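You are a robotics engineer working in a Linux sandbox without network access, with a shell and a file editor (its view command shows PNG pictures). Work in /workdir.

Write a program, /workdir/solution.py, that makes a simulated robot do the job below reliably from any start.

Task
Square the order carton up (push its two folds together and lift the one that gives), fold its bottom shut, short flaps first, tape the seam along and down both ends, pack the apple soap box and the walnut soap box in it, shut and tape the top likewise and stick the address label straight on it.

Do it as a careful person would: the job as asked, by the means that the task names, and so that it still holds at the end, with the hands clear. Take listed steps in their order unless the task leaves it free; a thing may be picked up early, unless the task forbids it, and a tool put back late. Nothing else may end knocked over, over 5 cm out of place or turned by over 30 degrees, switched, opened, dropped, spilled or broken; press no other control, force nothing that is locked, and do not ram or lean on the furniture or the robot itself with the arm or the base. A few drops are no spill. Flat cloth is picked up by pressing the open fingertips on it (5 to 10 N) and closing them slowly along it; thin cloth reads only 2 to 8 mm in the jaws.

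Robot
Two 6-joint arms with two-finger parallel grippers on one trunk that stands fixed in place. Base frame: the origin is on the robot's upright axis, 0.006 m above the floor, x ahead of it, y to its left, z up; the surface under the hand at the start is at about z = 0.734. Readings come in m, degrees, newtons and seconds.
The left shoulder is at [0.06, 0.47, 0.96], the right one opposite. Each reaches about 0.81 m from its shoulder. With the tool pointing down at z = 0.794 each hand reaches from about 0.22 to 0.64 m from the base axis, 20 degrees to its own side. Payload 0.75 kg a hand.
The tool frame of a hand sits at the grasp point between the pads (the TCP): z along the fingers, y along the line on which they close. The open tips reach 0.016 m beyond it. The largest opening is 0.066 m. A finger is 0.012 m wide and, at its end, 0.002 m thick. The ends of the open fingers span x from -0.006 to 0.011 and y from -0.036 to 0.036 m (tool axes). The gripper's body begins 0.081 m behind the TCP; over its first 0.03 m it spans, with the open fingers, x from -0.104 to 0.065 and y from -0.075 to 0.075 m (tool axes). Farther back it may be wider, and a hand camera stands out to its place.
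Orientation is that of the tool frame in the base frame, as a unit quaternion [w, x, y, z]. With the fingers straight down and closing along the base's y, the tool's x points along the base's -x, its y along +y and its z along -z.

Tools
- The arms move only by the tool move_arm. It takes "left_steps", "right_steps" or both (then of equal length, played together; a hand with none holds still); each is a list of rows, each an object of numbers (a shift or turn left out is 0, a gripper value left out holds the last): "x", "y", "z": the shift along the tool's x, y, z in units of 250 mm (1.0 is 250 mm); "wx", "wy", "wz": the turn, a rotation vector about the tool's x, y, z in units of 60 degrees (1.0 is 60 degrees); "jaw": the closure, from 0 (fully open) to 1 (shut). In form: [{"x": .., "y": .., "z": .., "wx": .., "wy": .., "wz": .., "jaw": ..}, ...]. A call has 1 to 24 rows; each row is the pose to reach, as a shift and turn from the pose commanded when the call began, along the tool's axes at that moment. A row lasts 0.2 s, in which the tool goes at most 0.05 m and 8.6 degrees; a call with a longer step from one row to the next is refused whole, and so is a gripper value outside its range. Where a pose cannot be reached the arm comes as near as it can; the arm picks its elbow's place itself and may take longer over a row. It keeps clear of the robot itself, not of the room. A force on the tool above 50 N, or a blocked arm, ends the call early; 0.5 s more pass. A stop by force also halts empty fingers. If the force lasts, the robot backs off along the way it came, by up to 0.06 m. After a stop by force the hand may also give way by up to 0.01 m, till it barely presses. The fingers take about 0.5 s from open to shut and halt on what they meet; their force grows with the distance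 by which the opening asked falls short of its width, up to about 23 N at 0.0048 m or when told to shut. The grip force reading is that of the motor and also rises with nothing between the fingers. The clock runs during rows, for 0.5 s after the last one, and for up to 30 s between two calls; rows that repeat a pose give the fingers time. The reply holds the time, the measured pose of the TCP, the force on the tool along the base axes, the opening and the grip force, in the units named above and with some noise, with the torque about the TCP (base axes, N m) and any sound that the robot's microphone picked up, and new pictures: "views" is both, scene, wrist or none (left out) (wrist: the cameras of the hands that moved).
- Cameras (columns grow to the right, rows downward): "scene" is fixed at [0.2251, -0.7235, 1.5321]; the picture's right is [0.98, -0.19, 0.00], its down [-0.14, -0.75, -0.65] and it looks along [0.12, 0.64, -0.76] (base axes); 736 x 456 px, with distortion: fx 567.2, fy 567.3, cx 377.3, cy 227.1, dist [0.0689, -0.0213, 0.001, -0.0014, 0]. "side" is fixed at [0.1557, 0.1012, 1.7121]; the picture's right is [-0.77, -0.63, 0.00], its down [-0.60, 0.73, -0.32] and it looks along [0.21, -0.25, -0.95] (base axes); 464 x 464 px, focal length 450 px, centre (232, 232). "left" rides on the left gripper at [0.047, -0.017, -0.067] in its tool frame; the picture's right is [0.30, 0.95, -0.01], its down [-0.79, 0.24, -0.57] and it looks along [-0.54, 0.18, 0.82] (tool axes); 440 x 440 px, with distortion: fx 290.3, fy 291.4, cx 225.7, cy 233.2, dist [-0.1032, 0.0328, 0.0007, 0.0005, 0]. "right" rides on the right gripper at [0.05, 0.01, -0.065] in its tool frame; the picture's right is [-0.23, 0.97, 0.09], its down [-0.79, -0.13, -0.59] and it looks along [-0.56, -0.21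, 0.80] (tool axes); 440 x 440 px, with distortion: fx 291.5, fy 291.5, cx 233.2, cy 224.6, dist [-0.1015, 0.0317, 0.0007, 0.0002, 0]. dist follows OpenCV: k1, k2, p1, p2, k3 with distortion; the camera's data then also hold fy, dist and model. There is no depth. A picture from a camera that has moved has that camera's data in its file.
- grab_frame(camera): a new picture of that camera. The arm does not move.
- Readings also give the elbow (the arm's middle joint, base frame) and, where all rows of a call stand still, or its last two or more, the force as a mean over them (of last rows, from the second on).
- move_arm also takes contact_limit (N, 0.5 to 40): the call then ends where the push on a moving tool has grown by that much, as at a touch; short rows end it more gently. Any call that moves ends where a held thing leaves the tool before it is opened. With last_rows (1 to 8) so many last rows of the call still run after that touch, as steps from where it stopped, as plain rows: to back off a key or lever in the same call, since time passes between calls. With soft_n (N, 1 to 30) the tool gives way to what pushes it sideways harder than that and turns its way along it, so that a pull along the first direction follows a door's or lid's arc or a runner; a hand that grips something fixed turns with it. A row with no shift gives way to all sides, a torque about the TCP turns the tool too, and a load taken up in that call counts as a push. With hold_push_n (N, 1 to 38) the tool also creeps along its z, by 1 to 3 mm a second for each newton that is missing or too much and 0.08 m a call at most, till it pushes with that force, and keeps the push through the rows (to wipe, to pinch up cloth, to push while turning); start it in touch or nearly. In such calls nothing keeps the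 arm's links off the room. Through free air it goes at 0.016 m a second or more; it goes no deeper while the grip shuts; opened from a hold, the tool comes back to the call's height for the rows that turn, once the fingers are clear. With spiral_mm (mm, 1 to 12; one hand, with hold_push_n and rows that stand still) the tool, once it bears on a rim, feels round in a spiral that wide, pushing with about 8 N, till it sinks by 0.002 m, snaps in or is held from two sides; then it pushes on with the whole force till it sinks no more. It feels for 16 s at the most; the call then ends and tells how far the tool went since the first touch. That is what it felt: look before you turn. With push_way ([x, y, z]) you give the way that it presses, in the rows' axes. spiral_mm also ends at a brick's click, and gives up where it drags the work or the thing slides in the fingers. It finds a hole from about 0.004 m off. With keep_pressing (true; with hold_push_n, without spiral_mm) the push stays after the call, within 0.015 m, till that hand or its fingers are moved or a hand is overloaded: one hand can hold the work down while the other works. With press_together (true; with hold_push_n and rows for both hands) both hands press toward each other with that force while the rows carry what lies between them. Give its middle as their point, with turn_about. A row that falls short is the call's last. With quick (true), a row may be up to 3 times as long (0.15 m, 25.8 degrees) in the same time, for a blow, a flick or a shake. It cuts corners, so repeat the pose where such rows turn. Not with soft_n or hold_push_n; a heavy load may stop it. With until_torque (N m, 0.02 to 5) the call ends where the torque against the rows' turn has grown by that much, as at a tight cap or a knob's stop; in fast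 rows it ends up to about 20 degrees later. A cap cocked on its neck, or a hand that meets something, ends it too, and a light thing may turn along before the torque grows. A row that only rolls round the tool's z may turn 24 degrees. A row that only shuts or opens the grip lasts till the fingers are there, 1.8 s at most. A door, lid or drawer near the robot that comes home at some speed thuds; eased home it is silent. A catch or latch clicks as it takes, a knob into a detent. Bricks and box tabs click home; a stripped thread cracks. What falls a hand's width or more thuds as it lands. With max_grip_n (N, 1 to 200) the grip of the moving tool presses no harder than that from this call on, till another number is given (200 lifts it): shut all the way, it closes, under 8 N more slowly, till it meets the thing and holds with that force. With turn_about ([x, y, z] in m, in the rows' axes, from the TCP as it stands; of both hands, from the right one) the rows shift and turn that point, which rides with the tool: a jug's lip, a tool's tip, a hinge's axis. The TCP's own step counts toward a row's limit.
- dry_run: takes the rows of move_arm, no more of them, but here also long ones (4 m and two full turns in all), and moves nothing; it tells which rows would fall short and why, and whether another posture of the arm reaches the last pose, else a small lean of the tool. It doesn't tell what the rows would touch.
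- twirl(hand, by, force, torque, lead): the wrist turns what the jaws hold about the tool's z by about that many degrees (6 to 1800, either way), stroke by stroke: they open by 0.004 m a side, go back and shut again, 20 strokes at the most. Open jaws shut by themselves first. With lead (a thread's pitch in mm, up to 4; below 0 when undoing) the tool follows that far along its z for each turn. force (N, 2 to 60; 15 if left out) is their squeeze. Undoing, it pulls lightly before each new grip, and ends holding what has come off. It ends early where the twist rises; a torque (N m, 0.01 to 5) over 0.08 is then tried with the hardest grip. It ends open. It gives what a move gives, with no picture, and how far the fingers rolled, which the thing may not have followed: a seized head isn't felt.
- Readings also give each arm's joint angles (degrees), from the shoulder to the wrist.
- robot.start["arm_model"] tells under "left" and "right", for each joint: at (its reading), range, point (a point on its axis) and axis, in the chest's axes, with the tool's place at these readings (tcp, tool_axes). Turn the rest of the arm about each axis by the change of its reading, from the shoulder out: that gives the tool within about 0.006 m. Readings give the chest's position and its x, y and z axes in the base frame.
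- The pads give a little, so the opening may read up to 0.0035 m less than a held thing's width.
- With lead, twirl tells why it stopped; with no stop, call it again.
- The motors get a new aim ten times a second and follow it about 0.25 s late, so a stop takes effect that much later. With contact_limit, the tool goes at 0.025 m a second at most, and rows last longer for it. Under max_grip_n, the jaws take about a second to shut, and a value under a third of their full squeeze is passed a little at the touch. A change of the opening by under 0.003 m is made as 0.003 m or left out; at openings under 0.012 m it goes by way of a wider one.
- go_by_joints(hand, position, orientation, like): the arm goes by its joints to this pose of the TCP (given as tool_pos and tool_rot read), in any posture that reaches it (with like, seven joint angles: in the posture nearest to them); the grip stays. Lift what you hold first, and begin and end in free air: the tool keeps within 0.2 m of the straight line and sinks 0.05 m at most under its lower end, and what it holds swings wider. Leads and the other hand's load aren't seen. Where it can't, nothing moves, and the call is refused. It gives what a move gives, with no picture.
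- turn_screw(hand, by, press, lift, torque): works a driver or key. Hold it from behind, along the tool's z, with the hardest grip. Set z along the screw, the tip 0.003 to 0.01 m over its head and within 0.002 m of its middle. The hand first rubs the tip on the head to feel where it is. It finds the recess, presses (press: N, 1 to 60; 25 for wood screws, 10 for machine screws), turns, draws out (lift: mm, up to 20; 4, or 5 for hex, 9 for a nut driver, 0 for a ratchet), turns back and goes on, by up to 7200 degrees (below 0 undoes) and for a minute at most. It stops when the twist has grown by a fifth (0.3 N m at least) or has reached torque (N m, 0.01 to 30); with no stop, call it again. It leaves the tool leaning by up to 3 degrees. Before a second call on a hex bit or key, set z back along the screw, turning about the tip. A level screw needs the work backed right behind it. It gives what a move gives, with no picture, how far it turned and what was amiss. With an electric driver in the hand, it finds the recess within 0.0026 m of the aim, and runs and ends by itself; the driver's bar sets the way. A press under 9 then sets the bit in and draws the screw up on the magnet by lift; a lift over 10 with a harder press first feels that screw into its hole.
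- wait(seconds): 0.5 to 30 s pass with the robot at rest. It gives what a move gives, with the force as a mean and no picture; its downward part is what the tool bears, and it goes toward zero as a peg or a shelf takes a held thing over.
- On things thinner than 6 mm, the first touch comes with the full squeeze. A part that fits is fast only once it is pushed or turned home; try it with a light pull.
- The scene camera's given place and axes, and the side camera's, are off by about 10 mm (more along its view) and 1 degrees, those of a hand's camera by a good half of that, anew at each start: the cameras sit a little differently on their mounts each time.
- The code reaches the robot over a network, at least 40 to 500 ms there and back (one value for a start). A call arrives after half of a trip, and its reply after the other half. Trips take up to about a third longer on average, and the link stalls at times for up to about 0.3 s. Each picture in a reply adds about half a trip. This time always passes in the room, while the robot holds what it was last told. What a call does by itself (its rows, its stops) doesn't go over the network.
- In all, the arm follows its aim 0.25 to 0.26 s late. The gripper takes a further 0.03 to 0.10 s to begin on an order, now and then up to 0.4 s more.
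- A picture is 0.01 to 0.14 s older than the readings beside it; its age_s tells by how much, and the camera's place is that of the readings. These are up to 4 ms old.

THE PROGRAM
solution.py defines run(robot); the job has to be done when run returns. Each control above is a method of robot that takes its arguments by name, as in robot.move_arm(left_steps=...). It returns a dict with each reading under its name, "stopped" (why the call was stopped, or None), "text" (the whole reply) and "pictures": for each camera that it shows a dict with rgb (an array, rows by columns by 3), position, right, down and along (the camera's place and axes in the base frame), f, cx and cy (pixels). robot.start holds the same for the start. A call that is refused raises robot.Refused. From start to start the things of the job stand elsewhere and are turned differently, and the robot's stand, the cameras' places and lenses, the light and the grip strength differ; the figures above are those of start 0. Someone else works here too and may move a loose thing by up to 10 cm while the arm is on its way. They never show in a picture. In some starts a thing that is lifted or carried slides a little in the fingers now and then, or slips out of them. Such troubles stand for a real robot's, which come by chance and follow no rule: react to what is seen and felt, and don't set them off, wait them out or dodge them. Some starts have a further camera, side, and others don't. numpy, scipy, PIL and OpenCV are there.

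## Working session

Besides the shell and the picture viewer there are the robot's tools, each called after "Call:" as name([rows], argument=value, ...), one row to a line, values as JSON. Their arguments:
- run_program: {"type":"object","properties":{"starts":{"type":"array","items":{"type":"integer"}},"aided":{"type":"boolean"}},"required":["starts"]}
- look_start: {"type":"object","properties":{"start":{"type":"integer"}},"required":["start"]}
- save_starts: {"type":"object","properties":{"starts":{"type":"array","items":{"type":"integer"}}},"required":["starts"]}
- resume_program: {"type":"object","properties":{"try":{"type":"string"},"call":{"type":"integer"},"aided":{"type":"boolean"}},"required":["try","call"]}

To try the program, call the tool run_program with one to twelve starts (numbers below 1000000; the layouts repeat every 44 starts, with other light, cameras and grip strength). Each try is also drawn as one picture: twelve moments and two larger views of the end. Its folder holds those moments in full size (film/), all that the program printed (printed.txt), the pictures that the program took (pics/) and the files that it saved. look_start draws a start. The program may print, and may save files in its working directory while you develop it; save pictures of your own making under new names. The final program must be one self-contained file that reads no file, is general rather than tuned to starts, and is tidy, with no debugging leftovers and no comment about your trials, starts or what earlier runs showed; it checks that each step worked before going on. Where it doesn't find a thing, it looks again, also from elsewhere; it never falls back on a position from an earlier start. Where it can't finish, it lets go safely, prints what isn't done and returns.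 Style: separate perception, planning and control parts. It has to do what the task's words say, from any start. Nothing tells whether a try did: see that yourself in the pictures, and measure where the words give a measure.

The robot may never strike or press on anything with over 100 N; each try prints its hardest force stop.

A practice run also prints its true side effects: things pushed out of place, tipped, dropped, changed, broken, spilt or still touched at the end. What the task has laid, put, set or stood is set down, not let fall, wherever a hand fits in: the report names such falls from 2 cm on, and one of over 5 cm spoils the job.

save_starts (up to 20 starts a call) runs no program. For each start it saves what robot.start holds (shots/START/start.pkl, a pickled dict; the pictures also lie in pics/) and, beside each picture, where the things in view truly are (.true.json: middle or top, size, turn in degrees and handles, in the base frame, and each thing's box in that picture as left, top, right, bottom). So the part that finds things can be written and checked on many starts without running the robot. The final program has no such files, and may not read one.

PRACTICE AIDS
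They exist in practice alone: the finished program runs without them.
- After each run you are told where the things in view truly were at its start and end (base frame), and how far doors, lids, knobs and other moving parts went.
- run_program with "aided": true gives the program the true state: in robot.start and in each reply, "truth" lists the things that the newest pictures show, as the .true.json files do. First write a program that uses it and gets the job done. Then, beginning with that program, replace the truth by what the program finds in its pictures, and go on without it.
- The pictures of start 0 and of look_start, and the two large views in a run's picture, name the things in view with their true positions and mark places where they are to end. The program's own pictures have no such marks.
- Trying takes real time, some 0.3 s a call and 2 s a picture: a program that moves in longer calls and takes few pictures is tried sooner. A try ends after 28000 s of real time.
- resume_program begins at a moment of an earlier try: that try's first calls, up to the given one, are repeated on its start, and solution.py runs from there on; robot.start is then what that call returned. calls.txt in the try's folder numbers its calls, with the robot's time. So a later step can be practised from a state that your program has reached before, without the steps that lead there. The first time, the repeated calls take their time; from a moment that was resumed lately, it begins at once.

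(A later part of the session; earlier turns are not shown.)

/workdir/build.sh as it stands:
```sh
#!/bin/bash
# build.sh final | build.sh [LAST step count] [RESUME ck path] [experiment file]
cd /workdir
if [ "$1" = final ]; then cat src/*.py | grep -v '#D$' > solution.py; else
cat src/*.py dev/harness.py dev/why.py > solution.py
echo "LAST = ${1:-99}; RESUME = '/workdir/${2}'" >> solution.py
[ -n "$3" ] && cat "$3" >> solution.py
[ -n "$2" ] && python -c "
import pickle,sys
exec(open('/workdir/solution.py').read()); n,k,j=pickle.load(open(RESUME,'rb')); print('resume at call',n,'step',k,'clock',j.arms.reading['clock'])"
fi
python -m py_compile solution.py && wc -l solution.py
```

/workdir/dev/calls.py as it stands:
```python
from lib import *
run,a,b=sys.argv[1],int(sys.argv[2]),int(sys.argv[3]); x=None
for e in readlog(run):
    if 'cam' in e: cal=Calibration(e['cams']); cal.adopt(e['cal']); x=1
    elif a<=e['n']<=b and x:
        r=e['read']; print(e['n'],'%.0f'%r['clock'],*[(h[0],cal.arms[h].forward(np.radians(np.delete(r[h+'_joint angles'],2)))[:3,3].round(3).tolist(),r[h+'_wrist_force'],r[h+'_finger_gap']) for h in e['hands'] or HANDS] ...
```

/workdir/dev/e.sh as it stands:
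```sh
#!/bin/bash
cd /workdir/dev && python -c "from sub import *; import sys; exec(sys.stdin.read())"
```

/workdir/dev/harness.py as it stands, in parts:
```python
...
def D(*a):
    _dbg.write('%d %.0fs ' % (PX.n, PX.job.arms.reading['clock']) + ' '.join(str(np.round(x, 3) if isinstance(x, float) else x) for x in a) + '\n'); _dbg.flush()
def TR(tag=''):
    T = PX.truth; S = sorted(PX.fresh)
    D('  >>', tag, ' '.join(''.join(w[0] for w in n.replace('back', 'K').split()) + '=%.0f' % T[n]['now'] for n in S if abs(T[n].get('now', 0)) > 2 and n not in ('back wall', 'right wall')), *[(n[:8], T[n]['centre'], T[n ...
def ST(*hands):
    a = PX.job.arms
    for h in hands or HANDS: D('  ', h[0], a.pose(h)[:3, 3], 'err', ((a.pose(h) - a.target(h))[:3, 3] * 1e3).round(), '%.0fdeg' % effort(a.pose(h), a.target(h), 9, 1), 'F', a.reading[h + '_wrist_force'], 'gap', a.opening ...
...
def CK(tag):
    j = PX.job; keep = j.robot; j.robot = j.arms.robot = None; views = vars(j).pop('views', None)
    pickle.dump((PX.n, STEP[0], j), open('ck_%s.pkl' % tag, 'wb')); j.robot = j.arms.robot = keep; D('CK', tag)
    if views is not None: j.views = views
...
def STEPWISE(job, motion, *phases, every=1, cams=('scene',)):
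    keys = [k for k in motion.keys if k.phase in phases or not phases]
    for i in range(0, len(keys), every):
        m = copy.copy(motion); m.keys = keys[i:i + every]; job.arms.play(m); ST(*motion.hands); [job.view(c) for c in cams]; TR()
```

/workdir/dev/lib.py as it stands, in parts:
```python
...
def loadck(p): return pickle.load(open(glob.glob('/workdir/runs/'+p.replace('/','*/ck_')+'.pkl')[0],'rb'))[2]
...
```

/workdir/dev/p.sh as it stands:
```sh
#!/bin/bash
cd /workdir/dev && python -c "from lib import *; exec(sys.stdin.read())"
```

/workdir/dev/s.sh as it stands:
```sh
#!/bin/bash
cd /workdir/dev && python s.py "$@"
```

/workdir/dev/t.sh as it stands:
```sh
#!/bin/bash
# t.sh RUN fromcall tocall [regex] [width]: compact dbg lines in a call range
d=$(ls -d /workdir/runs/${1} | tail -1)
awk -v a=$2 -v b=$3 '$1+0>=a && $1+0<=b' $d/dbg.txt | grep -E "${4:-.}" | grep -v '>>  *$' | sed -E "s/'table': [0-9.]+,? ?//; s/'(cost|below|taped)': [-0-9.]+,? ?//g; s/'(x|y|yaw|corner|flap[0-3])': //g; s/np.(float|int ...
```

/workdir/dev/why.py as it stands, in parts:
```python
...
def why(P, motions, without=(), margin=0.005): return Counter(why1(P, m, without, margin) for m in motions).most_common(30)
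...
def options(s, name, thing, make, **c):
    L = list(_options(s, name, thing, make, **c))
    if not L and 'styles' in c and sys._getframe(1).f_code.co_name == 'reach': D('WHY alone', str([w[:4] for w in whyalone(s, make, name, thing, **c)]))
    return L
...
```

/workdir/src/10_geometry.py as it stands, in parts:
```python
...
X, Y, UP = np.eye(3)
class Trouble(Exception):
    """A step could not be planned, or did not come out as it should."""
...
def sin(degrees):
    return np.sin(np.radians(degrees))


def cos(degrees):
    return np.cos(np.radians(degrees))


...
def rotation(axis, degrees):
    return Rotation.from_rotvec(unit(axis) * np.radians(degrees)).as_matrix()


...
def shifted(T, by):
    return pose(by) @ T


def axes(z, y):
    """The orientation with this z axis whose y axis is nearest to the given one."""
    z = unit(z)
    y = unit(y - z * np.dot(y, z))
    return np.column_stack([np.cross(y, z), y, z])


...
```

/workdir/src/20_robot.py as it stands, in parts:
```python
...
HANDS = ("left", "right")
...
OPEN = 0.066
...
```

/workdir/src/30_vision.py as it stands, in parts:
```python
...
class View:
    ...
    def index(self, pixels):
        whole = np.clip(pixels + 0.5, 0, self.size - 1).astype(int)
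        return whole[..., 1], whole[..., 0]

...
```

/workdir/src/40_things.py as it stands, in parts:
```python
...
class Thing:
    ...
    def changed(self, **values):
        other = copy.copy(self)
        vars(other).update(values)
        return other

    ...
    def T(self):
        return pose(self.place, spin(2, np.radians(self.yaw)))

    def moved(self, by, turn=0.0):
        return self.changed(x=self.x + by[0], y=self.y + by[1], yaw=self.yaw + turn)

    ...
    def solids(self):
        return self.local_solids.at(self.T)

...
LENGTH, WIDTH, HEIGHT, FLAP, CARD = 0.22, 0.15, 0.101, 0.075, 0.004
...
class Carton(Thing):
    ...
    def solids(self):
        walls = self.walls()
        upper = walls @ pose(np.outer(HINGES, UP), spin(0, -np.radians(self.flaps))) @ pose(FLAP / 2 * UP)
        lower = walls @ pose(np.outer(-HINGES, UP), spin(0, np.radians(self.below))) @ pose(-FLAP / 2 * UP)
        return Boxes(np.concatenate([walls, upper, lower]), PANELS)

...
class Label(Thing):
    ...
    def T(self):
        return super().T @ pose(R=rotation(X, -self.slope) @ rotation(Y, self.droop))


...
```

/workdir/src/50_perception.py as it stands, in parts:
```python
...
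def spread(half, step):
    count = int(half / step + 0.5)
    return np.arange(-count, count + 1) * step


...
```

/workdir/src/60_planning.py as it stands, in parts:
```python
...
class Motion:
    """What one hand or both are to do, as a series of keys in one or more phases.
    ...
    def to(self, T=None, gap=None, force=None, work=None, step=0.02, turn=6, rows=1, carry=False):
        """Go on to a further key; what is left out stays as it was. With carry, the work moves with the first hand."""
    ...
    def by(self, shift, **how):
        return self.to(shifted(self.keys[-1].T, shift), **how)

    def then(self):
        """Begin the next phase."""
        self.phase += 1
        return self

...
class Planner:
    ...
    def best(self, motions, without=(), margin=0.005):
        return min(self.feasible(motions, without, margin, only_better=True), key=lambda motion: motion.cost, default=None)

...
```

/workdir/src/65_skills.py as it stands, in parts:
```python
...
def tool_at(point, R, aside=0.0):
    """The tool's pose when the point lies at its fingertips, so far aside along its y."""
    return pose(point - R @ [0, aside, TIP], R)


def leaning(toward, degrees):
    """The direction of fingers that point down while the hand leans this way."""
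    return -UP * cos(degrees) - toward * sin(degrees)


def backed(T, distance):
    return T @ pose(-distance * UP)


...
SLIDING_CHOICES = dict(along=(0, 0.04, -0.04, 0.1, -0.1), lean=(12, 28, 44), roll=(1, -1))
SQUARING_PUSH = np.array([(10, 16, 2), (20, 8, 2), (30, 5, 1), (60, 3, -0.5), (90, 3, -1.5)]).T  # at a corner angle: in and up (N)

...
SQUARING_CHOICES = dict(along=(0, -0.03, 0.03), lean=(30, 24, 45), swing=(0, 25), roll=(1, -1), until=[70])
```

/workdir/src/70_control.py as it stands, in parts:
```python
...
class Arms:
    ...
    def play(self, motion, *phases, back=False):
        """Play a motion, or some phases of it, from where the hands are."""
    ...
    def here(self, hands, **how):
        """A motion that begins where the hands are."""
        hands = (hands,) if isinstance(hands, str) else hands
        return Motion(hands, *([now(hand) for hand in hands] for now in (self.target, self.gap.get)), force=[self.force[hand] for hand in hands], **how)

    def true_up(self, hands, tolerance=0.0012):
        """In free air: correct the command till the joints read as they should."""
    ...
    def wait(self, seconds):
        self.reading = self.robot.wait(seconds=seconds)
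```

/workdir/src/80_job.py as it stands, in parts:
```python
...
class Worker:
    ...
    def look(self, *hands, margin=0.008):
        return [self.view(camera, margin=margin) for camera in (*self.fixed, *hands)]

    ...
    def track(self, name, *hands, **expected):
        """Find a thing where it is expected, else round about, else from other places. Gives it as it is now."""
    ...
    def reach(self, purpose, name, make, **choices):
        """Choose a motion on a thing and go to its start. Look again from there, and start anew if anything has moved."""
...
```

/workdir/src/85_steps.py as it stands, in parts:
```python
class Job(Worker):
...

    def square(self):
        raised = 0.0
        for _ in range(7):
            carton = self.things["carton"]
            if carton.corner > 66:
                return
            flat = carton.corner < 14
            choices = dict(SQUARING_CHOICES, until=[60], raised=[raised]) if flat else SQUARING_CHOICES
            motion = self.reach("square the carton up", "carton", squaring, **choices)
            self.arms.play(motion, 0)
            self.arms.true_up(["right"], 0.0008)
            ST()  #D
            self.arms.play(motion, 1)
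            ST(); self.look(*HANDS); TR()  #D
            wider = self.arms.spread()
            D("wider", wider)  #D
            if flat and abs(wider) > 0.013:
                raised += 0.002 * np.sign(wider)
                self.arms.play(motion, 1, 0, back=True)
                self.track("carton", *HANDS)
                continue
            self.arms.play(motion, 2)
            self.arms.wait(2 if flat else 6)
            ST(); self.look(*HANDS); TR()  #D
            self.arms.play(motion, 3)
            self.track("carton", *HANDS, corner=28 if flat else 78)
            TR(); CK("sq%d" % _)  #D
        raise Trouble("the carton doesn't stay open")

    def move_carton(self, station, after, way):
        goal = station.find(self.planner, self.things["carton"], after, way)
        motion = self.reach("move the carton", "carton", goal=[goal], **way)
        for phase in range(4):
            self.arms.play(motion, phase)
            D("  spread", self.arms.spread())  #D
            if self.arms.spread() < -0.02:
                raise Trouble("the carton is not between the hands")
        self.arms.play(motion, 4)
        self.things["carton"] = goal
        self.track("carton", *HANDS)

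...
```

```bash
cd /workdir && cat > /tmp/x1.py <<'EOF'
def experiment(job):
    motion = job.reach("square the carton up", "carton", squaring, **SQUARING_CHOICES)
    job.arms.play(motion, 0); job.arms.true_up(["right"], 0.0008); job.arms.play(motion, 1)
    STEPWISE(job, motion, 2, cams=('scene','side','left') if 'side' in job.fixed else ('scene','left'))
EOF
./build.sh 2 runs/071_start9/ck_sq0.pkl /tmp/x1.py; python dev/calls.py 071_start9 162 167; dev/t.sh 071_start12 179 200 '' 200
```

```text
resume at call 145 step 2 clock 313.7
2647 solution.py
163 348 ('l', [0.338, -0.018, 0.763], [4.8, -4.2, -10.8], 0.0) ('r', [0.361, -0.297, 0.903], [0.7, -2.4, 5.7], 0.0659) 
164 350 ('l', [0.321, 0.015, 0.763], [-0.7, 2.8, 0.3], 0.0) ('r', [0.357, -0.293, 0.9], [-0.3, 0.0, -0.2], 0.0659) stopped in row 6 (left hand): the arm was blocked; the comma
167 354 ('l', [0.322, 0.012, 0.772], [0.7, -0.4, -4.4], 0.0) ('r', [0.36, -0.293, 0.902], [-2.3, -2.2, -2.5], 0.0659) 
179 >> lw=40 [.418 -.264 .734] -78.0 1)
179 wider -.009
181 ! stopped in row 18 (right hand): the force on the tool passed its limit at 53 N (the readings are from after the stop); the commanded pose is now the measured one 
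181 TROUBLE Trouble(stopped in row 18 (right hand): the force on the tool passed its limit at 53 N (the readings are from after the stop); the commanded pose is now the measured one) [square play foll
183 >> lw=73 [.417 -.243 .751] -76.0 10)
190 see carton .408 -.25 -81.6 22.1 -2.7 -1.0 2.5 1.2 agr [(.82 159) (.63 298)] res 1.00 err [ -3 2] -.6
192 see walnut .564 .274 36.5 agr [(.64 96) (.84 74)] res .71 err [1 -5 2] -.5
194 see gun .422 -.687 -28.6 agr [(.57 180) (.81 122)] res 1.00 err [-7 3 2] -.6
196 see feeder .625 .029 -80.5 agr [(.75 177) (.72 154)] res 1.00 err [-3 -6 2] .5
198 see apple .403 .311 -90.3 agr [(.65 96) (.69 73)] res .79 err [2 -5 2] -.3
198 astray []
198 CK 2r1
198 square the carton up along: 0 lean: 45 swing: 0 roll: 1 until: 70 2.252
```

Call:
resume_program(try="071_start9", call=145, aided=true)

```text
start 9: the program ran to its end; ended at 370 s after 43 calls; force stops 0; side effects: none; picture: runs/072_start9/film.png
truly, at the start (base frame, m): order carton middle [0.3, -0.119, 0.746], turned -89.0 degrees; apple soap box middle [0.318, 0.194, 0.759], turned -1.0 degrees; order carton inside top [0.255, -0.119, 0.822], turned -89.0 degrees; walnut soap box middle [0.387, 0.096, 0.759], turned -13.0 degrees; address label middle [0.518, 0.086, 0.819], turned -118.0 degrees; order carton left wall middle [0.299, -0.083, 0.752], turned to 2.0 degrees (shut 90.0, open 0.0); order carton back wall middle [0.302, -0.268, 0.755], turned to 178.0 degrees (shut 90.0, open 0.0); order carton left top flap middle [0.384, -0.082, 0.752], turned to 0.0 degrees (shut 90.0, open 0.0); order carton front top flap middle [0.388, -0.117, 0.746], turned to 0.0 degrees (shut 90.0, open 0.0); label feeder middle [0.541, 0.073, 0.781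], turned -118.0 degrees; order carton back top flap middle [0.391, -0.267, 0.755], turned to 0.0 degrees (shut 90.0, open 0.0); order carton left bottom flap middle [0.214, -0.085, 0.752], turned to 0.0 degrees (shut 90.0, open 0.0); order carton front bottom flap middle [0.211, -0.12, 0.746], turned to 0.0 degrees (shut 90.0, open 0.0); order carton back bottom flap middle [0.213, -0.27, 0.755], turned to 0.0 degrees (shut 90.0, open 0.0); order carton right wall middle [0.303, -0.304, 0.748], turned to 2.0 degrees (shut 90.0, open 0.0); order carton right top flap middle [0.388, -0.302, 0.748], turned to -0.0 degrees (shut 90.0, open 0.0)
truly, at the end (base frame, m): order carton middle [0.342, -0.109, 0.746], turned -85.0 degrees; apple soap box middle [0.32, 0.311, 0.759], turned -1.0 degrees; order carton inside top [0.298, -0.113, 0.822], turned -85.0 degrees; walnut soap box middle [0.439, 0.313, 0.759], turned -13.0 degrees; address label middle [0.518, 0.086, 0.819], turned -118.0 degrees; order carton left wall middle [0.338, -0.066, 0.782], turned to 25.7 degrees (shut 90.0, open 0.0); order carton back wall middle [0.354, -0.244, 0.814], turned to 154.3 degrees (shut 90.0, open 0.0); order carton left bottom flap middle [0.254, -0.074, 0.782], turned to 0.0 degrees (shut 90.0, open 0.0); order carton left top flap middle [0.423, -0.058, 0.782], turned to 0.0 degrees (shut 90.0, open 0.0); order carton right wall middle [0.358, -0.287, 0.778], turned to 25.7 degrees (shut 90.0, open 0.0); order carton back bottom flap middle [0.266, -0.252, 0.814], turned to 0.0 degrees (shut 90.0, open 0.0); order carton back top flap middle [0.443, -0.236, 0.814], turned to 0.0 degrees (shut 90.0, open 0.0); order carton front bottom flap middle [0.254, -0.117, 0.746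], turned to 0.2 degrees (shut 90.0, open 0.0); order carton right bottom flap middle [0.274, -0.294, 0.778], turned to -0.0 degrees (shut 90.0, open 0.0); order carton front top flap middle [0.431, -0.101, 0.746], turned to 0.6 degrees (shut 90.0, open 0.0); order carton right top flap middle [0.443, -0.279, 0.778], turned to -0.1 degrees (shut 90.0, open 0.0)
truly, parts that move: order carton left wall turns from 90 (shut) to 0 (open) degrees: 2 at the start, 2 to 69.6 on the way, 25.7 at the end; order carton back wall turns from 90 (shut) to 0 (open) degrees: 178 at the start, 110.5 to 178 on the way, 154.3 at the end; order carton left top flap turns from 90 (shut) to 0 (open) degrees: 0 at the start, 0 to 0 on the way, 0 at the end; order carton front top flap turns from 90 (shut) to 0 (open) degrees: 0 at the start, 0 to 0.6 on the way, 0.6 at the end; order carton back top flap turns from 90 (shut) to 0 (open) degrees: 0 at the start, 0 to 0 on the way, 0 at the end; order carton left bottom flap turns from 90 (shut) to 0 (open) degrees: 0 at the start, 0 to 0 on the way, 0 at the end; order carton front bottom flap turns from 90 (shut) to 0 (open) degrees: 0 at the start, 0 to 0.2 on the way, 0.2 at the end; order carton back bottom flap turns from 90 (shut) to 0 (open) degrees: 0 at the start, 0 to 0 on the way, 0 at the end
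FAILED in step 2 Trouble('stopped in row 2 (left hand): the arm was blocked; the commanded pose is now the measured one')
clock 370 calls 188 cpu 3
```

```bash
cd /workdir && dev/t.sh 072_start9 150 200 ' [lr] \[|>>' 120 | paste - - - | cut -c1-230; cat dev/s.py; grep -c . runs/072_start9/calls.txt; sed -n '155,190p' runs/072_start9/calls.txt | cut -c1-60 | paste - - - -
```

```text
160 l [.342 -.051 .757] err [2 -1 ] 0deg F [-1.1 6.7 3.6] gap .0	160 r [.364 -.344 .875] err [-1 4 3] 1deg F [-.5 -2.7 -5.1] gap .066	163 >> lw=50 [.354 -.171 .748] -86.0 1)
164 l [.342 -.052 .757] err [2 -2 1] 0deg F [-1.7 4.5 2.1] gap .0	164 r [.363 -.324 .891] err [-1 3 3] 1deg F [.5 -2.1 -3.7] gap .066	167 >> lw=59 [.354 -.171 .749] -86.0 2)
168 l [.342 -.052 .757] err [2 -2 1] 0deg F [-1.9 5.2 1.7] gap .0	168 r [.361 -.302 .902] err [-1 2 3] 1deg F [.5 -2.2 -4.2] gap .066	171 >> lw=69 [.353 -.172 .75] -86.0 2)
172 l [.341 -.052 .757] err [1 -2 1] 0deg F [.2 1.7 4.3] gap .0	172 r [.361 -.3 .905] err [-1 7 6] 2deg F [-2.8 -5.0 6.0] gap .066	175 >> lw=70 [.354 -.172 .75] -86.0 2)
176 l [.341 -.052 .757] err [1 -2 1] 0deg F [.2 -1.4 1.7] gap .0	176 r [.364 -.294 .914] err [2 12 12] 4deg F [-5.2 -9.3 18.9] gap .066	179 >> lw=69 [.356 -.171 .754] -85.0 4)
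180 l [.343 -.026 .758] err [5 4 -] 0deg F [6.2 -5.4 -4.8] gap .0	180 r [.363 -.297 .907] err [1 9 4] 2deg F [1.4 -3.6 7.6] gap .066	183 >> lw=56 [.355 -.145 .756] -86.0 5)
184 l [.339 -.007 .773] err [2 12 -21] 3deg F [7.9 -7.6 -15.3] gap .0	184 r [.362 -.296 .905] err [- 10 3] 1deg F [1.2 -3.6 4.8] gap .066	187 >> lw=47 [.351 -.125 .767] -86.0 5)
# s.py RUN cams a b cols size [radius] [x y z]: crops of logged views round the carton -> pics/m.png
from lib import *
a=sys.argv; run=a[1] if a[1]!='-' else sorted(glob.glob('/workdir/runs/*'))[-1].split('/')[-1]; cols,size=int(a[5]),int(a[6]); rad=float(a[7]) if len(a)>7 else .25; ims=[]
for e in readlog(run):
    if e.get('cam') in a[2].split(',') and int(a[3])<=e['n']<=int(a[4]):
        im=cv2.imdecode(e['pic']['rgb'],1); p=e['pic']
        if e['cam'] in HANDS: im=cv2.resize(im,(size,size),interpolation=cv2.INTER_AREA)
        else:
            c=np.array(a[8:11],float) if len(a)>8 else np.array([e['things']['carton'][1]['x'],e['things']['carton'][1]['y'],.87])
            d=c-p['position']; z=d@p['along']; u=np.array([d@p['right'],d@p['down']])/z*p['f']+[p['cx'],p['cy']]; r=rad/z*p['f']; sc=size/2/r
            im=cv2.warpAffine(im,np.array([[sc,0,-sc*(u[0]-r)],[0,sc,-sc*(u[1]-r)]]),(size,size),flags=cv2.INTER_CUBIC)
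        cv2.putText(im,'%d'%e['n'],(3,15),0,.5,(255,255,255)); ims.append(im)
grid(ims,cols); print(len(ims))
188
155 331.4 s move_arm	156 332.6 s move_arm	157 333.9 s move_arm	158 335.2 s move_arm
159 340.0 s move_arm	160 341.8 s move_arm	161 342.3 s grab_frame	162 343.1 s grab_frame
163 343.9 s grab_frame	164 346.0 s move_arm	165 346.5 s grab_frame	166 347.2 s grab_frame
167 348.0 s grab_frame	168 350.1 s move_arm	169 350.6 s grab_frame	170 351.4 s grab_frame
171 352.1 s grab_frame	172 354.2 s move_arm	173 354.7 s grab_frame	174 355.5 s grab_frame
175 356.3 s grab_frame	176 358.3 s move_arm	177 358.7 s grab_frame	178 359.5 s grab_frame
179 360.3 s grab_frame	180 362.3 s move_arm	181 362.8 s grab_frame	182 363.6 s grab_frame
183 364.5 s grab_frame	184 366.2 s move_arm	185 366.6 s grab_frame	186 367.4 s grab_frame
187 368.2 s grab_frame	188 370.2 s move_arm		
```

```bash
cd /workdir && dev/s.sh 072_start9 scene,side,left 169 187 6 300 0.2 0.35 -0.18 0.82
```

```text
15
```

View /workdir/pics/m.png

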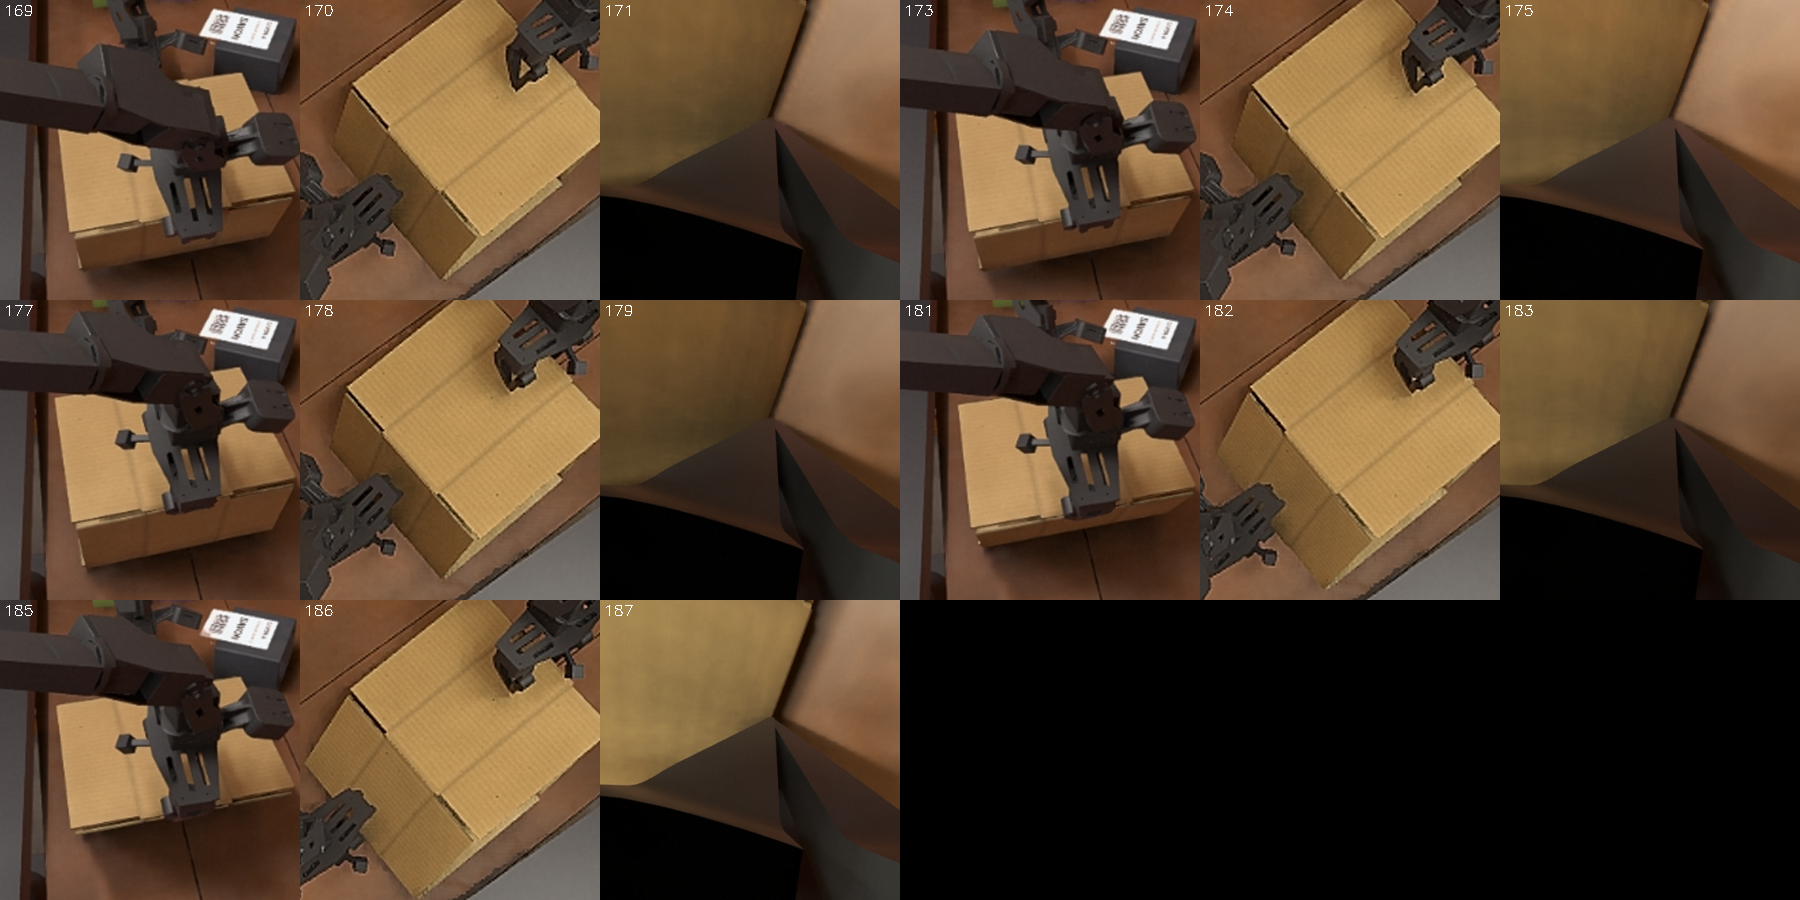

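```bash
cd /workdir
dev/e.sh <<'EOF'
cut(65,'SQUARING_PUSH =','ZZZ','') if False else None
s=open('/workdir/src/65_skills.py').read(); i=s.index('SQUARING_PUSH =')
s=s[:i]+'''

def squaring(carton, along, lean, swing, roll, first=False, raised=0.0):
    """The left fingertips stop the one fold while the right hand pushes the other toward it and lifts it.

    In a first, short stroke a pad pushes on the cut edge of the upper wall, where the flat carton gives. In the second,
    the slick back of the shut fingers pushes more and more from above, till the table holds the carton and the left
    hand can make way; the walls are pressed far over, so that they spring back to about square.
    Phases: down beside the folds; push and lift a little; on to the end; ease off; off.
    """
    u, v = carton.T[:3, :2].T
    out, foot, until = rotation(UP, swing) @ -u, carton.place + along * v, 60 if first else lean + 46
    stop = tool_at(foot - (LENGTH / 2 + 0.003) * u + 0.001 * UP, axes(leaning(out, lean), roll * out))

    def key(corner, hard=1.0, clear=0.0, above=0.0, away=0 * UP):
        fold = foot + (LENGTH / 2 + WIDTH * cos(corner) + clear) * u + (CARD + WIDTH * sin(corner) + above) * UP
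        if first:
            right = tool_at(fold + (0.0011 + raised) * UP, axes(leaning(u, 20), -u), -OPEN / 2)
            push = np.interp(corner, (20, 30, 60), (2, 1, -0.5)) * UP - np.interp(corner, (10, 20, 30, 60), (16, 8, 5, 3)) * u
        else:
            slope = np.interp(corner, (24, 50, until, 110), (-10, 5, 48, 58))
            toward = -cos(slope) * u - sin(slope) * UP
            right = backed(tool_at(fold - 0.003 * toward, axes(leaning(u, 23 - slope), -u), 0.0125), -0.0235)
            push = np.interp(corner - carton.corner, (0, 20), (1, 3)) / sin(corner - slope) * toward
        down = np.interp(corner, (10, 30), (8, 4)) * (not above and not away.any())
        return dict(T=[shifted(stop, above * UP - clear * u + away), right], work=carton.changed(corner=corner).solids(),
                    force=[-0.6 * hard * (push @ u) * u * bool(down) - down * UP, hard * push])

    motion = Motion(HANDS, gap=(0, OPEN * first), **key(carton.corner, 0, 0.01, 0.05), cost=10 * abs(along) + 0.03 * abs(lean - 37) + 0.015 * swing)
    motion.to(**dict(key(carton.corner, 0, 0.01), force=0), step=0.01).to(**key(carton.corner, 0, 0.01), rows=3).then()
    motion.to(**key(carton.corner, 0.25), rows=6).to(**key(carton.corner), rows=7 if first else 1)
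    for corner in (5, 10, 20, 30, 40):
        motion.to(**key(max(corner, carton.corner)), step=0.005)
    motion.then()
    for corner in np.linspace(max(50, carton.corner), until, 4):
        motion.to(**key(corner), step=0.008, turn=3)
    if first:
        motion.then().to(**key(40, 0), step=0.008).to(**key(22, 0), step=0.008).then()
        return motion.to(force=0, rows=2).by([-0.02 * u, 0.02 * u], step=0.007).by(0.05 * UP)
    away = 0.16 * UP - 0.09 * u
    motion.to(**key(until, away=0.001 * UP), rows=3).to(**key(until, away=0.002 * UP - 0.02 * u), rows=4).to(**key(until, away=away), step=0.03)
    for corner in np.linspace(until, 139, 7):
        motion.to(**key(corner, away=away), step=0.009)
    motion.then()
    for corner, hard in ((120, 0.7), (105, 0.5), (92, 0.3), (78, 0)):
        motion.to(**key(corner, hard, away=away), step=0.012)
    return motion.then().by([0 * UP, 0.05 * UP + 0.03 * u])


SQUARING_CHOICES = dict(along=(0, -0.03, 0.03), lean=(37, 30, 45), swing=(0, 25), roll=(1, -1))
'''
open('/workdir/src/65_skills.py','w').write(s)
cut(85,'    def square(self','    def move_carton','''    def square(self):
        raised = 0.0
        for _ in range(7):
            carton = self.things["carton"]
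            if carton.corner > 66:
                return
            flat = carton.corner < 14
            motion = self.reach("square the carton up", "carton", squaring, first=[flat], raised=[raised], **SQUARING_CHOICES)
            self.arms.play(motion, 0)
            self.arms.true_up(["right"], 0.0008)
            ST()  #D
            self.arms.play(motion, 1)
            ST(); self.look(*HANDS); TR()  #D
            wider = self.arms.spread()
            D("wider", wider)  #D
            if flat and abs(wider) > 0.013:  # the pad has lifted the whole carton, or has slid over it
                raised += 0.002 * np.sign(wider)
                self.arms.play(motion, 1, back=True)
                self.arms.play(self.arms.here(HANDS).to(force=0, rows=3).by(np.outer([-0.02, 0.02], carton.T[:3, 0]), step=0.007).by(0.05 * UP))
                self.track("carton", *HANDS)
                continue
            self.arms.play(motion, 2)
            self.arms.wait(2 if flat else 6)
            ST(); self.look(*HANDS); TR()  #D
            self.arms.play(motion, 3, 4)
            self.track("carton", *HANDS, corner=28 if flat else 78)
            TR(); CK("sq%d" % _)  #D
        raise Trouble("the carton doesn't stay open")

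''')
EOF
cat > /tmp/x1.py <<'EOF'
def experiment(job):
    motion = job.reach("square the carton up", "carton", squaring, **SQUARING_CHOICES)
    job.arms.play(motion, 0); job.arms.true_up(["right"], 0.0008); job.arms.play(motion, 1); ST(); job.look(); TR()
    STEPWISE(job, motion, 2,3,4, cams=job.fixed)
EOF
./build.sh 2 runs/071_start9/ck_sq0.pkl /tmp/x1.py
dev/p.sh <<'EOF'
for r in ('071_start9/sq0','071_start6/sq0','071_start19/sq0','071_start12/sq1'):
    j=loadck(r); P=j.planner
    ms=list(P.options('carton',j.things['carton'],squaring,**SQUARING_CHOICES)); print(why(P,ms,['carton'])); m=P.best(ms,['carton']); print(m and (m.choice,m.cost))
EOF
```

```text
resume at call 145 step 2 clock 313.7
2643 solution.py
[('r finger-work p3', 13), ('l finger-work p2', 9), ('jump', 6), ('l d405-stand p2', 3), ('l d405-stand p0', 3), ('l d405-feeder p2', 1), ('l d405-feeder p1', 1)]
None
[('r finger-work p3', 13), ('l finger-work p2', 10), ('jump', 5), ('l d405-stand p2', 3), ('l d405-stand p0', 2), ('l d405-feeder p2', 1), ('l j5 p0', 1), ('l d405-feeder p0', 1)]
None
[('r finger-work p3', 15), ('l finger-work p2', 11), ('l d405-feeder p0', 3), ('l d405-feeder p2', 2), ('l d405-stand p0', 1), ('l d405-stand p2', 1), ('l j5 p2', 1), ('jump', 1), ('l cam-feeder p2', 1)]
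None
[('l j1 p1', 18), ('l reach p1', 10), ('l finger-work p2', 3), ('r finger-work p3', 2), ('l reach p0', 2), ('l d405-stand p2', 1)]
None
```

```bash
cd /workdir && dev/e.sh <<'EOF'
sub(65,'60 if first else lean + 46','60 if first else lean + 46 - 0.4 * swing')
sub(65,'(-10, 5, 48, 58)','(-10, 5, until - 32, 58)')
sub(65,'''    for corner, hard in ((120, 0.7), (105, 0.5), (92, 0.3), (78, 0)):
        motion.to(**key(corner, hard, away=away), step=0.012)''','''    for hard in np.linspace(0.8, 0, 5):
        motion.to(**key(78 + 60 * hard, hard, away=away), step=0.012)''')
sub(65,'swing=(0, 25)','swing=(0, 20)')
EOF
./build.sh 2 runs/071_start9/ck_sq0.pkl /tmp/x1.py
dev/p.sh <<'EOF'
for r in ('071_start9/sq0','071_start6/sq0','071_start19/sq0','071_start12/sq1'):
    j=loadck(r); P=j.planner
    ms=list(P.options('carton',j.things['carton'],squaring,**SQUARING_CHOICES)); print(why(P,ms,['carton'])); m=P.best(ms,['carton']); print(m and (m.choice,m.cost))
EOF
```

```text
resume at call 145 step 2 clock 313.7
2643 solution.py
[('ok', 25), ('l d405-stand p0', 4), ('l d405-stand p2', 3), ('jump', 2), ('l d405-feeder p2', 1), ('l d405-feeder p1', 1)]
({'along': 0, 'lean': 30, 'swing': 0, 'roll': 1}, np.float64(2.0992269562355985))
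[('ok', 24), ('l d405-stand p2', 4), ('jump', 2), ('l d405-feeder p0', 2), ('l d405-feeder p2', 1), ('l d405-stand p1', 1), ('l d405-stand p0', 1), ('l d405-feeder p1', 1)]
({'along': 0, 'lean': 30, 'swing': 0, 'roll': 1}, np.float64(1.8436704457708517))
[('ok', 28), ('l d405-stand p2', 3), ('l d405-feeder p2', 2), ('l d405-feeder p0', 2), ('l cam-feeder p2', 1)]
({'along': 0, 'lean': 30, 'swing': 0, 'roll': 1}, np.float64(1.840454820244661))
[('l j1 p1', 18), ('l reach p1', 10), ('ok', 5), ('l reach p0', 2), ('l d405-stand p2', 1)]
({'along': -0.03, 'lean': 45, 'swing': 0, 'roll': 1}, np.float64(2.569535992008811))
```

Call:
resume_program(try="071_start9", call=145, aided=true)

```text
start 9: the program ran to its end; ended at 343 s after 16 calls; force stops 1, the hardest at 56 N; side effects: order box right is still touched; order box left is still touched; picture: runs/073_start9/film.png
truly, at the start (base frame, m): order carton middle [0.3, -0.119, 0.746], turned -89.0 degrees; apple soap box middle [0.318, 0.194, 0.759], turned -1.0 degrees; order carton inside top [0.255, -0.119, 0.822], turned -89.0 degrees; walnut soap box middle [0.387, 0.096, 0.759], turned -13.0 degrees; address label middle [0.518, 0.086, 0.819], turned -118.0 degrees; order carton left wall middle [0.299, -0.083, 0.752], turned to 2.0 degrees (shut 90.0, open 0.0); order carton back wall middle [0.302, -0.268, 0.755], turned to 178.0 degrees (shut 90.0, open 0.0); order carton left top flap middle [0.384, -0.082, 0.752], turned to 0.0 degrees (shut 90.0, open 0.0); order carton front top flap middle [0.388, -0.117, 0.746], turned to 0.0 degrees (shut 90.0, open 0.0); label feeder middle [0.541, 0.073, 0.781], turned -118.0 degrees; order carton back top flap middle [0.391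, -0.267, 0.755], turned to 0.0 degrees (shut 90.0, open 0.0); order carton left bottom flap middle [0.214, -0.085, 0.752], turned to 0.0 degrees (shut 90.0, open 0.0); order carton front bottom flap middle [0.211, -0.12, 0.746], turned to 0.0 degrees (shut 90.0, open 0.0); order carton back bottom flap middle [0.213, -0.27, 0.755], turned to 0.0 degrees (shut 90.0, open 0.0); order carton right wall middle [0.303, -0.304, 0.748], turned to 2.0 degrees (shut 90.0, open 0.0); order carton right top flap middle [0.388, -0.302, 0.748], turned to -0.0 degrees (shut 90.0, open 0.0)
truly, at the end (base frame, m): order carton middle [0.352, -0.157, 0.746], turned -85.0 degrees; apple soap box middle [0.32, 0.311, 0.759], turned -1.0 degrees; order carton inside top [0.308, -0.161, 0.822], turned -85.0 degrees; walnut soap box middle [0.439, 0.313, 0.759], turned -13.0 degrees; address label middle [0.518, 0.086, 0.819], turned -118.0 degrees; order carton left wall middle [0.348, -0.106, 0.795], turned to 37.6 degrees (shut 90.0, open 0.0); order carton right wall middle [0.366, -0.328, 0.792], turned to 37.6 degrees (shut 90.0, open 0.0); order carton left bottom flap middle [0.263, -0.113, 0.795], turned to 0.0 degrees (shut 90.0, open 0.0); order carton left top flap middle [0.433, -0.099, 0.795], turned to 0.0 degrees (shut 90.0, open 0.0); order carton back wall middle [0.362, -0.276, 0.841], turned to 142.4 degrees (shut 90.0, open 0.0); order carton right bottom flap middle [0.282, -0.334, 0.792], turned to 0.0 degrees (shut 90.0, open 0.0); order carton right top flap middle [0.451, -0.32, 0.792], turned to -0.0 degrees (shut 90.0, open 0.0); order carton back bottom flap middle [0.274, -0.283, 0.841], turned to 0.0 degrees (shut 90.0, open 0.0); order carton front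 bottom flap middle [0.264, -0.165, 0.746], turned to 0.2 degrees (shut 90.0, open 0.0); order carton back top flap middle [0.451, -0.268, 0.841], turned to 0.0 degrees (shut 90.0, open 0.0); order carton front top flap middle [0.441, -0.15, 0.746], turned to 0.0 degrees (shut 90.0, open 0.0)
truly, parts that move: order carton left wall turns from 90 (shut) to 0 (open) degrees: 2 at the start, 2 to 37.6 on the way, 37.6 at the end; order carton back wall turns from 90 (shut) to 0 (open) degrees: 178 at the start, 142.4 to 178 on the way, 142.4 at the end; order carton left top flap turns from 90 (shut) to 0 (open) degrees: 0 at the start, 0 to 0 on the way, 0 at the end; order carton front top flap turns from 90 (shut) to 0 (open) degrees: 0 at the start, 0 to 0 on the way, 0 at the end; order carton back top flap turns from 90 (shut) to 0 (open) degrees: 0 at the start, 0 to 0 on the way, 0 at the end; order carton left bottom flap turns from 90 (shut) to 0 (open) degrees: 0 at the start, 0 to 0 on the way, 0 at the end; order carton front bottom flap turns from 90 (shut) to 0 (open) degrees: 0 at the start, 0 to 0.2 on the way, 0.2 at the end; order carton back bottom flap turns from 90 (shut) to 0 (open) degrees: 0 at the start, 0 to 0 on the way, 0 at the end
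FAILED in step 2 Trouble('stopped in row 4 (left hand): the force on the tool passed its limit at 56 N (the readings are from after the stop); the commanded pose is no
clock 343 calls 161 cpu 2
```

```bash
cd /workdir && dev/t.sh 073_start9 140 300 'square' 120; dev/t.sh 073_start9 150 300 ' [lr] \[|>>' 120 | sed 's/ gap.*//' | paste - - - | cut -c1-230
```

```text
145 square the carton up along: 0 lean: 30 swing: 0 roll: 1 2.099
158 l [.34 -.04 .757] err [-1 9 1] 2deg F [-17.3 34.7 28.0]	158 r [.371 -.402 .831] err [-1 2 1] 1deg F [6.7 -3.8 -1.2]	160 >> lw=33 [.352 -.157 .746] -86.0 0)
```

```bash
cd /workdir && dev/e.sh <<'EOF'
sub(65,'''    out, foot, until = rotation(UP, swing) @ -u, carton.place + along * v, 60''','''    stopped = carton.moved(-0.005 * u)
    out, foot, until = rotation(UP, swing) @ -u, stopped.place + along * v, 60''')
sub(65,'shifted(stop, above * UP - clear * u + away), right], work=carton.changed','shifted(stop, above * UP + away), right], work=stopped.changed')
sub(65,'key(carton.corner, 0, 0.01, 0.05)','key(carton.corner, 0, 0.015, 0.05)')
sub(65,'motion.to(**dict(key(carton.corner, 0, 0.01), force=0), step=0.01).to(**key(carton.corner, 0, 0.01), rows=3).then()',
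 'motion.to(**key(carton.corner, 0, 0.015, away=0.004 * UP), step=0.01).then().to(**key(carton.corner, 0, 0.015), rows=3)')
sub(65,'hard * push])','hard * push])')
EOF
sed -i 's/true_up(\["right"\], 0.0008)/true_up(HANDS, 0.0008)/' src/85_steps.py /tmp/x1.py
./build.sh 2 runs/071_start9/ck_sq0.pkl /tmp/x1.py
```

```text
resume at call 145 step 2 clock 313.7
2644 solution.py
```

Call:
resume_program(try="071_start9", call=145, aided=true)

```text
start 9: the program ran to its end; ended at 422 s after 91 calls; force stops 0; side effects: none; picture: runs/074_start9/film.png
truly, at the start (base frame, m): order carton middle [0.3, -0.119, 0.746], turned -89.0 degrees; apple soap box middle [0.318, 0.194, 0.759], turned -1.0 degrees; order carton inside top [0.255, -0.119, 0.822], turned -89.0 degrees; walnut soap box middle [0.387, 0.096, 0.759], turned -13.0 degrees; address label middle [0.518, 0.086, 0.819], turned -118.0 degrees; order carton left wall middle [0.299, -0.083, 0.752], turned to 2.0 degrees (shut 90.0, open 0.0); order carton back wall middle [0.302, -0.268, 0.755], turned to 178.0 degrees (shut 90.0, open 0.0); order carton left top flap middle [0.384, -0.082, 0.752], turned to 0.0 degrees (shut 90.0, open 0.0); order carton front top flap middle [0.388, -0.117, 0.746], turned to 0.0 degrees (shut 90.0, open 0.0); label feeder middle [0.541, 0.073, 0.781], turned -118.0 degrees; order carton back top flap middle [0.391, -0.267, 0.755], turned to 0.0 degrees (shut 90.0, open 0.0); order carton left bottom flap middle [0.214, -0.085, 0.752], turned to 0.0 degrees (shut 90.0, open 0.0); order carton front bottom flap middle [0.211, -0.12, 0.746], turned to 0.0 degrees (shut 90.0, open 0.0); order carton back bottom flap middle [0.213, -0.27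, 0.755], turned to 0.0 degrees (shut 90.0, open 0.0); order carton right wall middle [0.303, -0.304, 0.748], turned to 2.0 degrees (shut 90.0, open 0.0); order carton right top flap middle [0.388, -0.302, 0.748], turned to -0.0 degrees (shut 90.0, open 0.0)
truly, at the end (base frame, m): order carton middle [0.345, -0.134, 0.746], turned -87.0 degrees; apple soap box middle [0.32, 0.311, 0.759], turned -1.0 degrees; order carton inside top [0.3, -0.136, 0.822], turned -87.0 degrees; walnut soap box middle [0.439, 0.313, 0.759], turned -13.0 degrees; address label middle [0.518, 0.086, 0.819], turned -118.0 degrees; order carton back wall middle [0.351, -0.267, 0.818], turned to 153.0 degrees (shut 90.0, open 0.0); order carton right wall middle [0.353, -0.311, 0.78], turned to 27.0 degrees (shut 90.0, open 0.0); order carton back top flap middle [0.44, -0.263, 0.818], turned to 0.0 degrees (shut 90.0, open 0.0); order carton back bottom flap middle [0.262, -0.271, 0.818], turned to 0.0 degrees (shut 90.0, open 0.0); order carton right top flap middle [0.438, -0.307, 0.78], turned to -0.0 degrees (shut 90.0, open 0.0); order carton right bottom flap middle [0.268, -0.315, 0.78], turned to 0.0 degrees (shut 90.0, open 0.0); order carton left wall middle [0.343, -0.09, 0.783], turned to 27.0 degrees (shut 90.0, open 0.0); order carton left bottom flap middle [0.258, -0.094, 0.783], turned to 0.1 degrees (shut 90.0, open 0.0); order carton left top flap middle [0.427, -0.086, 0.783], turned to 0.1 degrees (shut 90.0, open 0.0); label feeder middle [0.541, 0.073, 0.781], turned -118.0 degrees; order carton front bottom flap middle [0.256, -0.138, 0.746], turned to 0.1 degrees (shut 90.0, open 0.0)
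truly, parts that move: order carton left wall turns from 90 (shut) to 0 (open) degrees: 2 at the start, 2 to 75.9 on the way, 27 at the end; order carton back wall turns from 90 (shut) to 0 (open) degrees: 178 at the start, 104.1 to 178 on the way, 153 at the end; order carton left top flap turns from 90 (shut) to 0 (open) degrees: 0 at the start, 0 to 0.1 on the way, 0.1 at the end; order carton front top flap turns from 90 (shut) to 0 (open) degrees: 0 at the start, 0 to 0 on the way, -0 at the end; order carton back top flap turns from 90 (shut) to 0 (open) degrees: 0 at the start, 0 to 0 on the way, 0 at the end; order carton left bottom flap turns from 90 (shut) to 0 (open) degrees: 0 at the start, 0 to 0.1 on the way, 0.1 at the end; order carton front bottom flap turns from 90 (shut) to 0 (open) degrees: 0 at the start, 0 to 0.2 on the way, 0.1 at the end; order carton back bottom flap turns from 90 (shut) to 0 (open) degrees: 0 at the start, 0 to 0 on the way, 0 at the end
clock 420 calls 236 cpu 4
```

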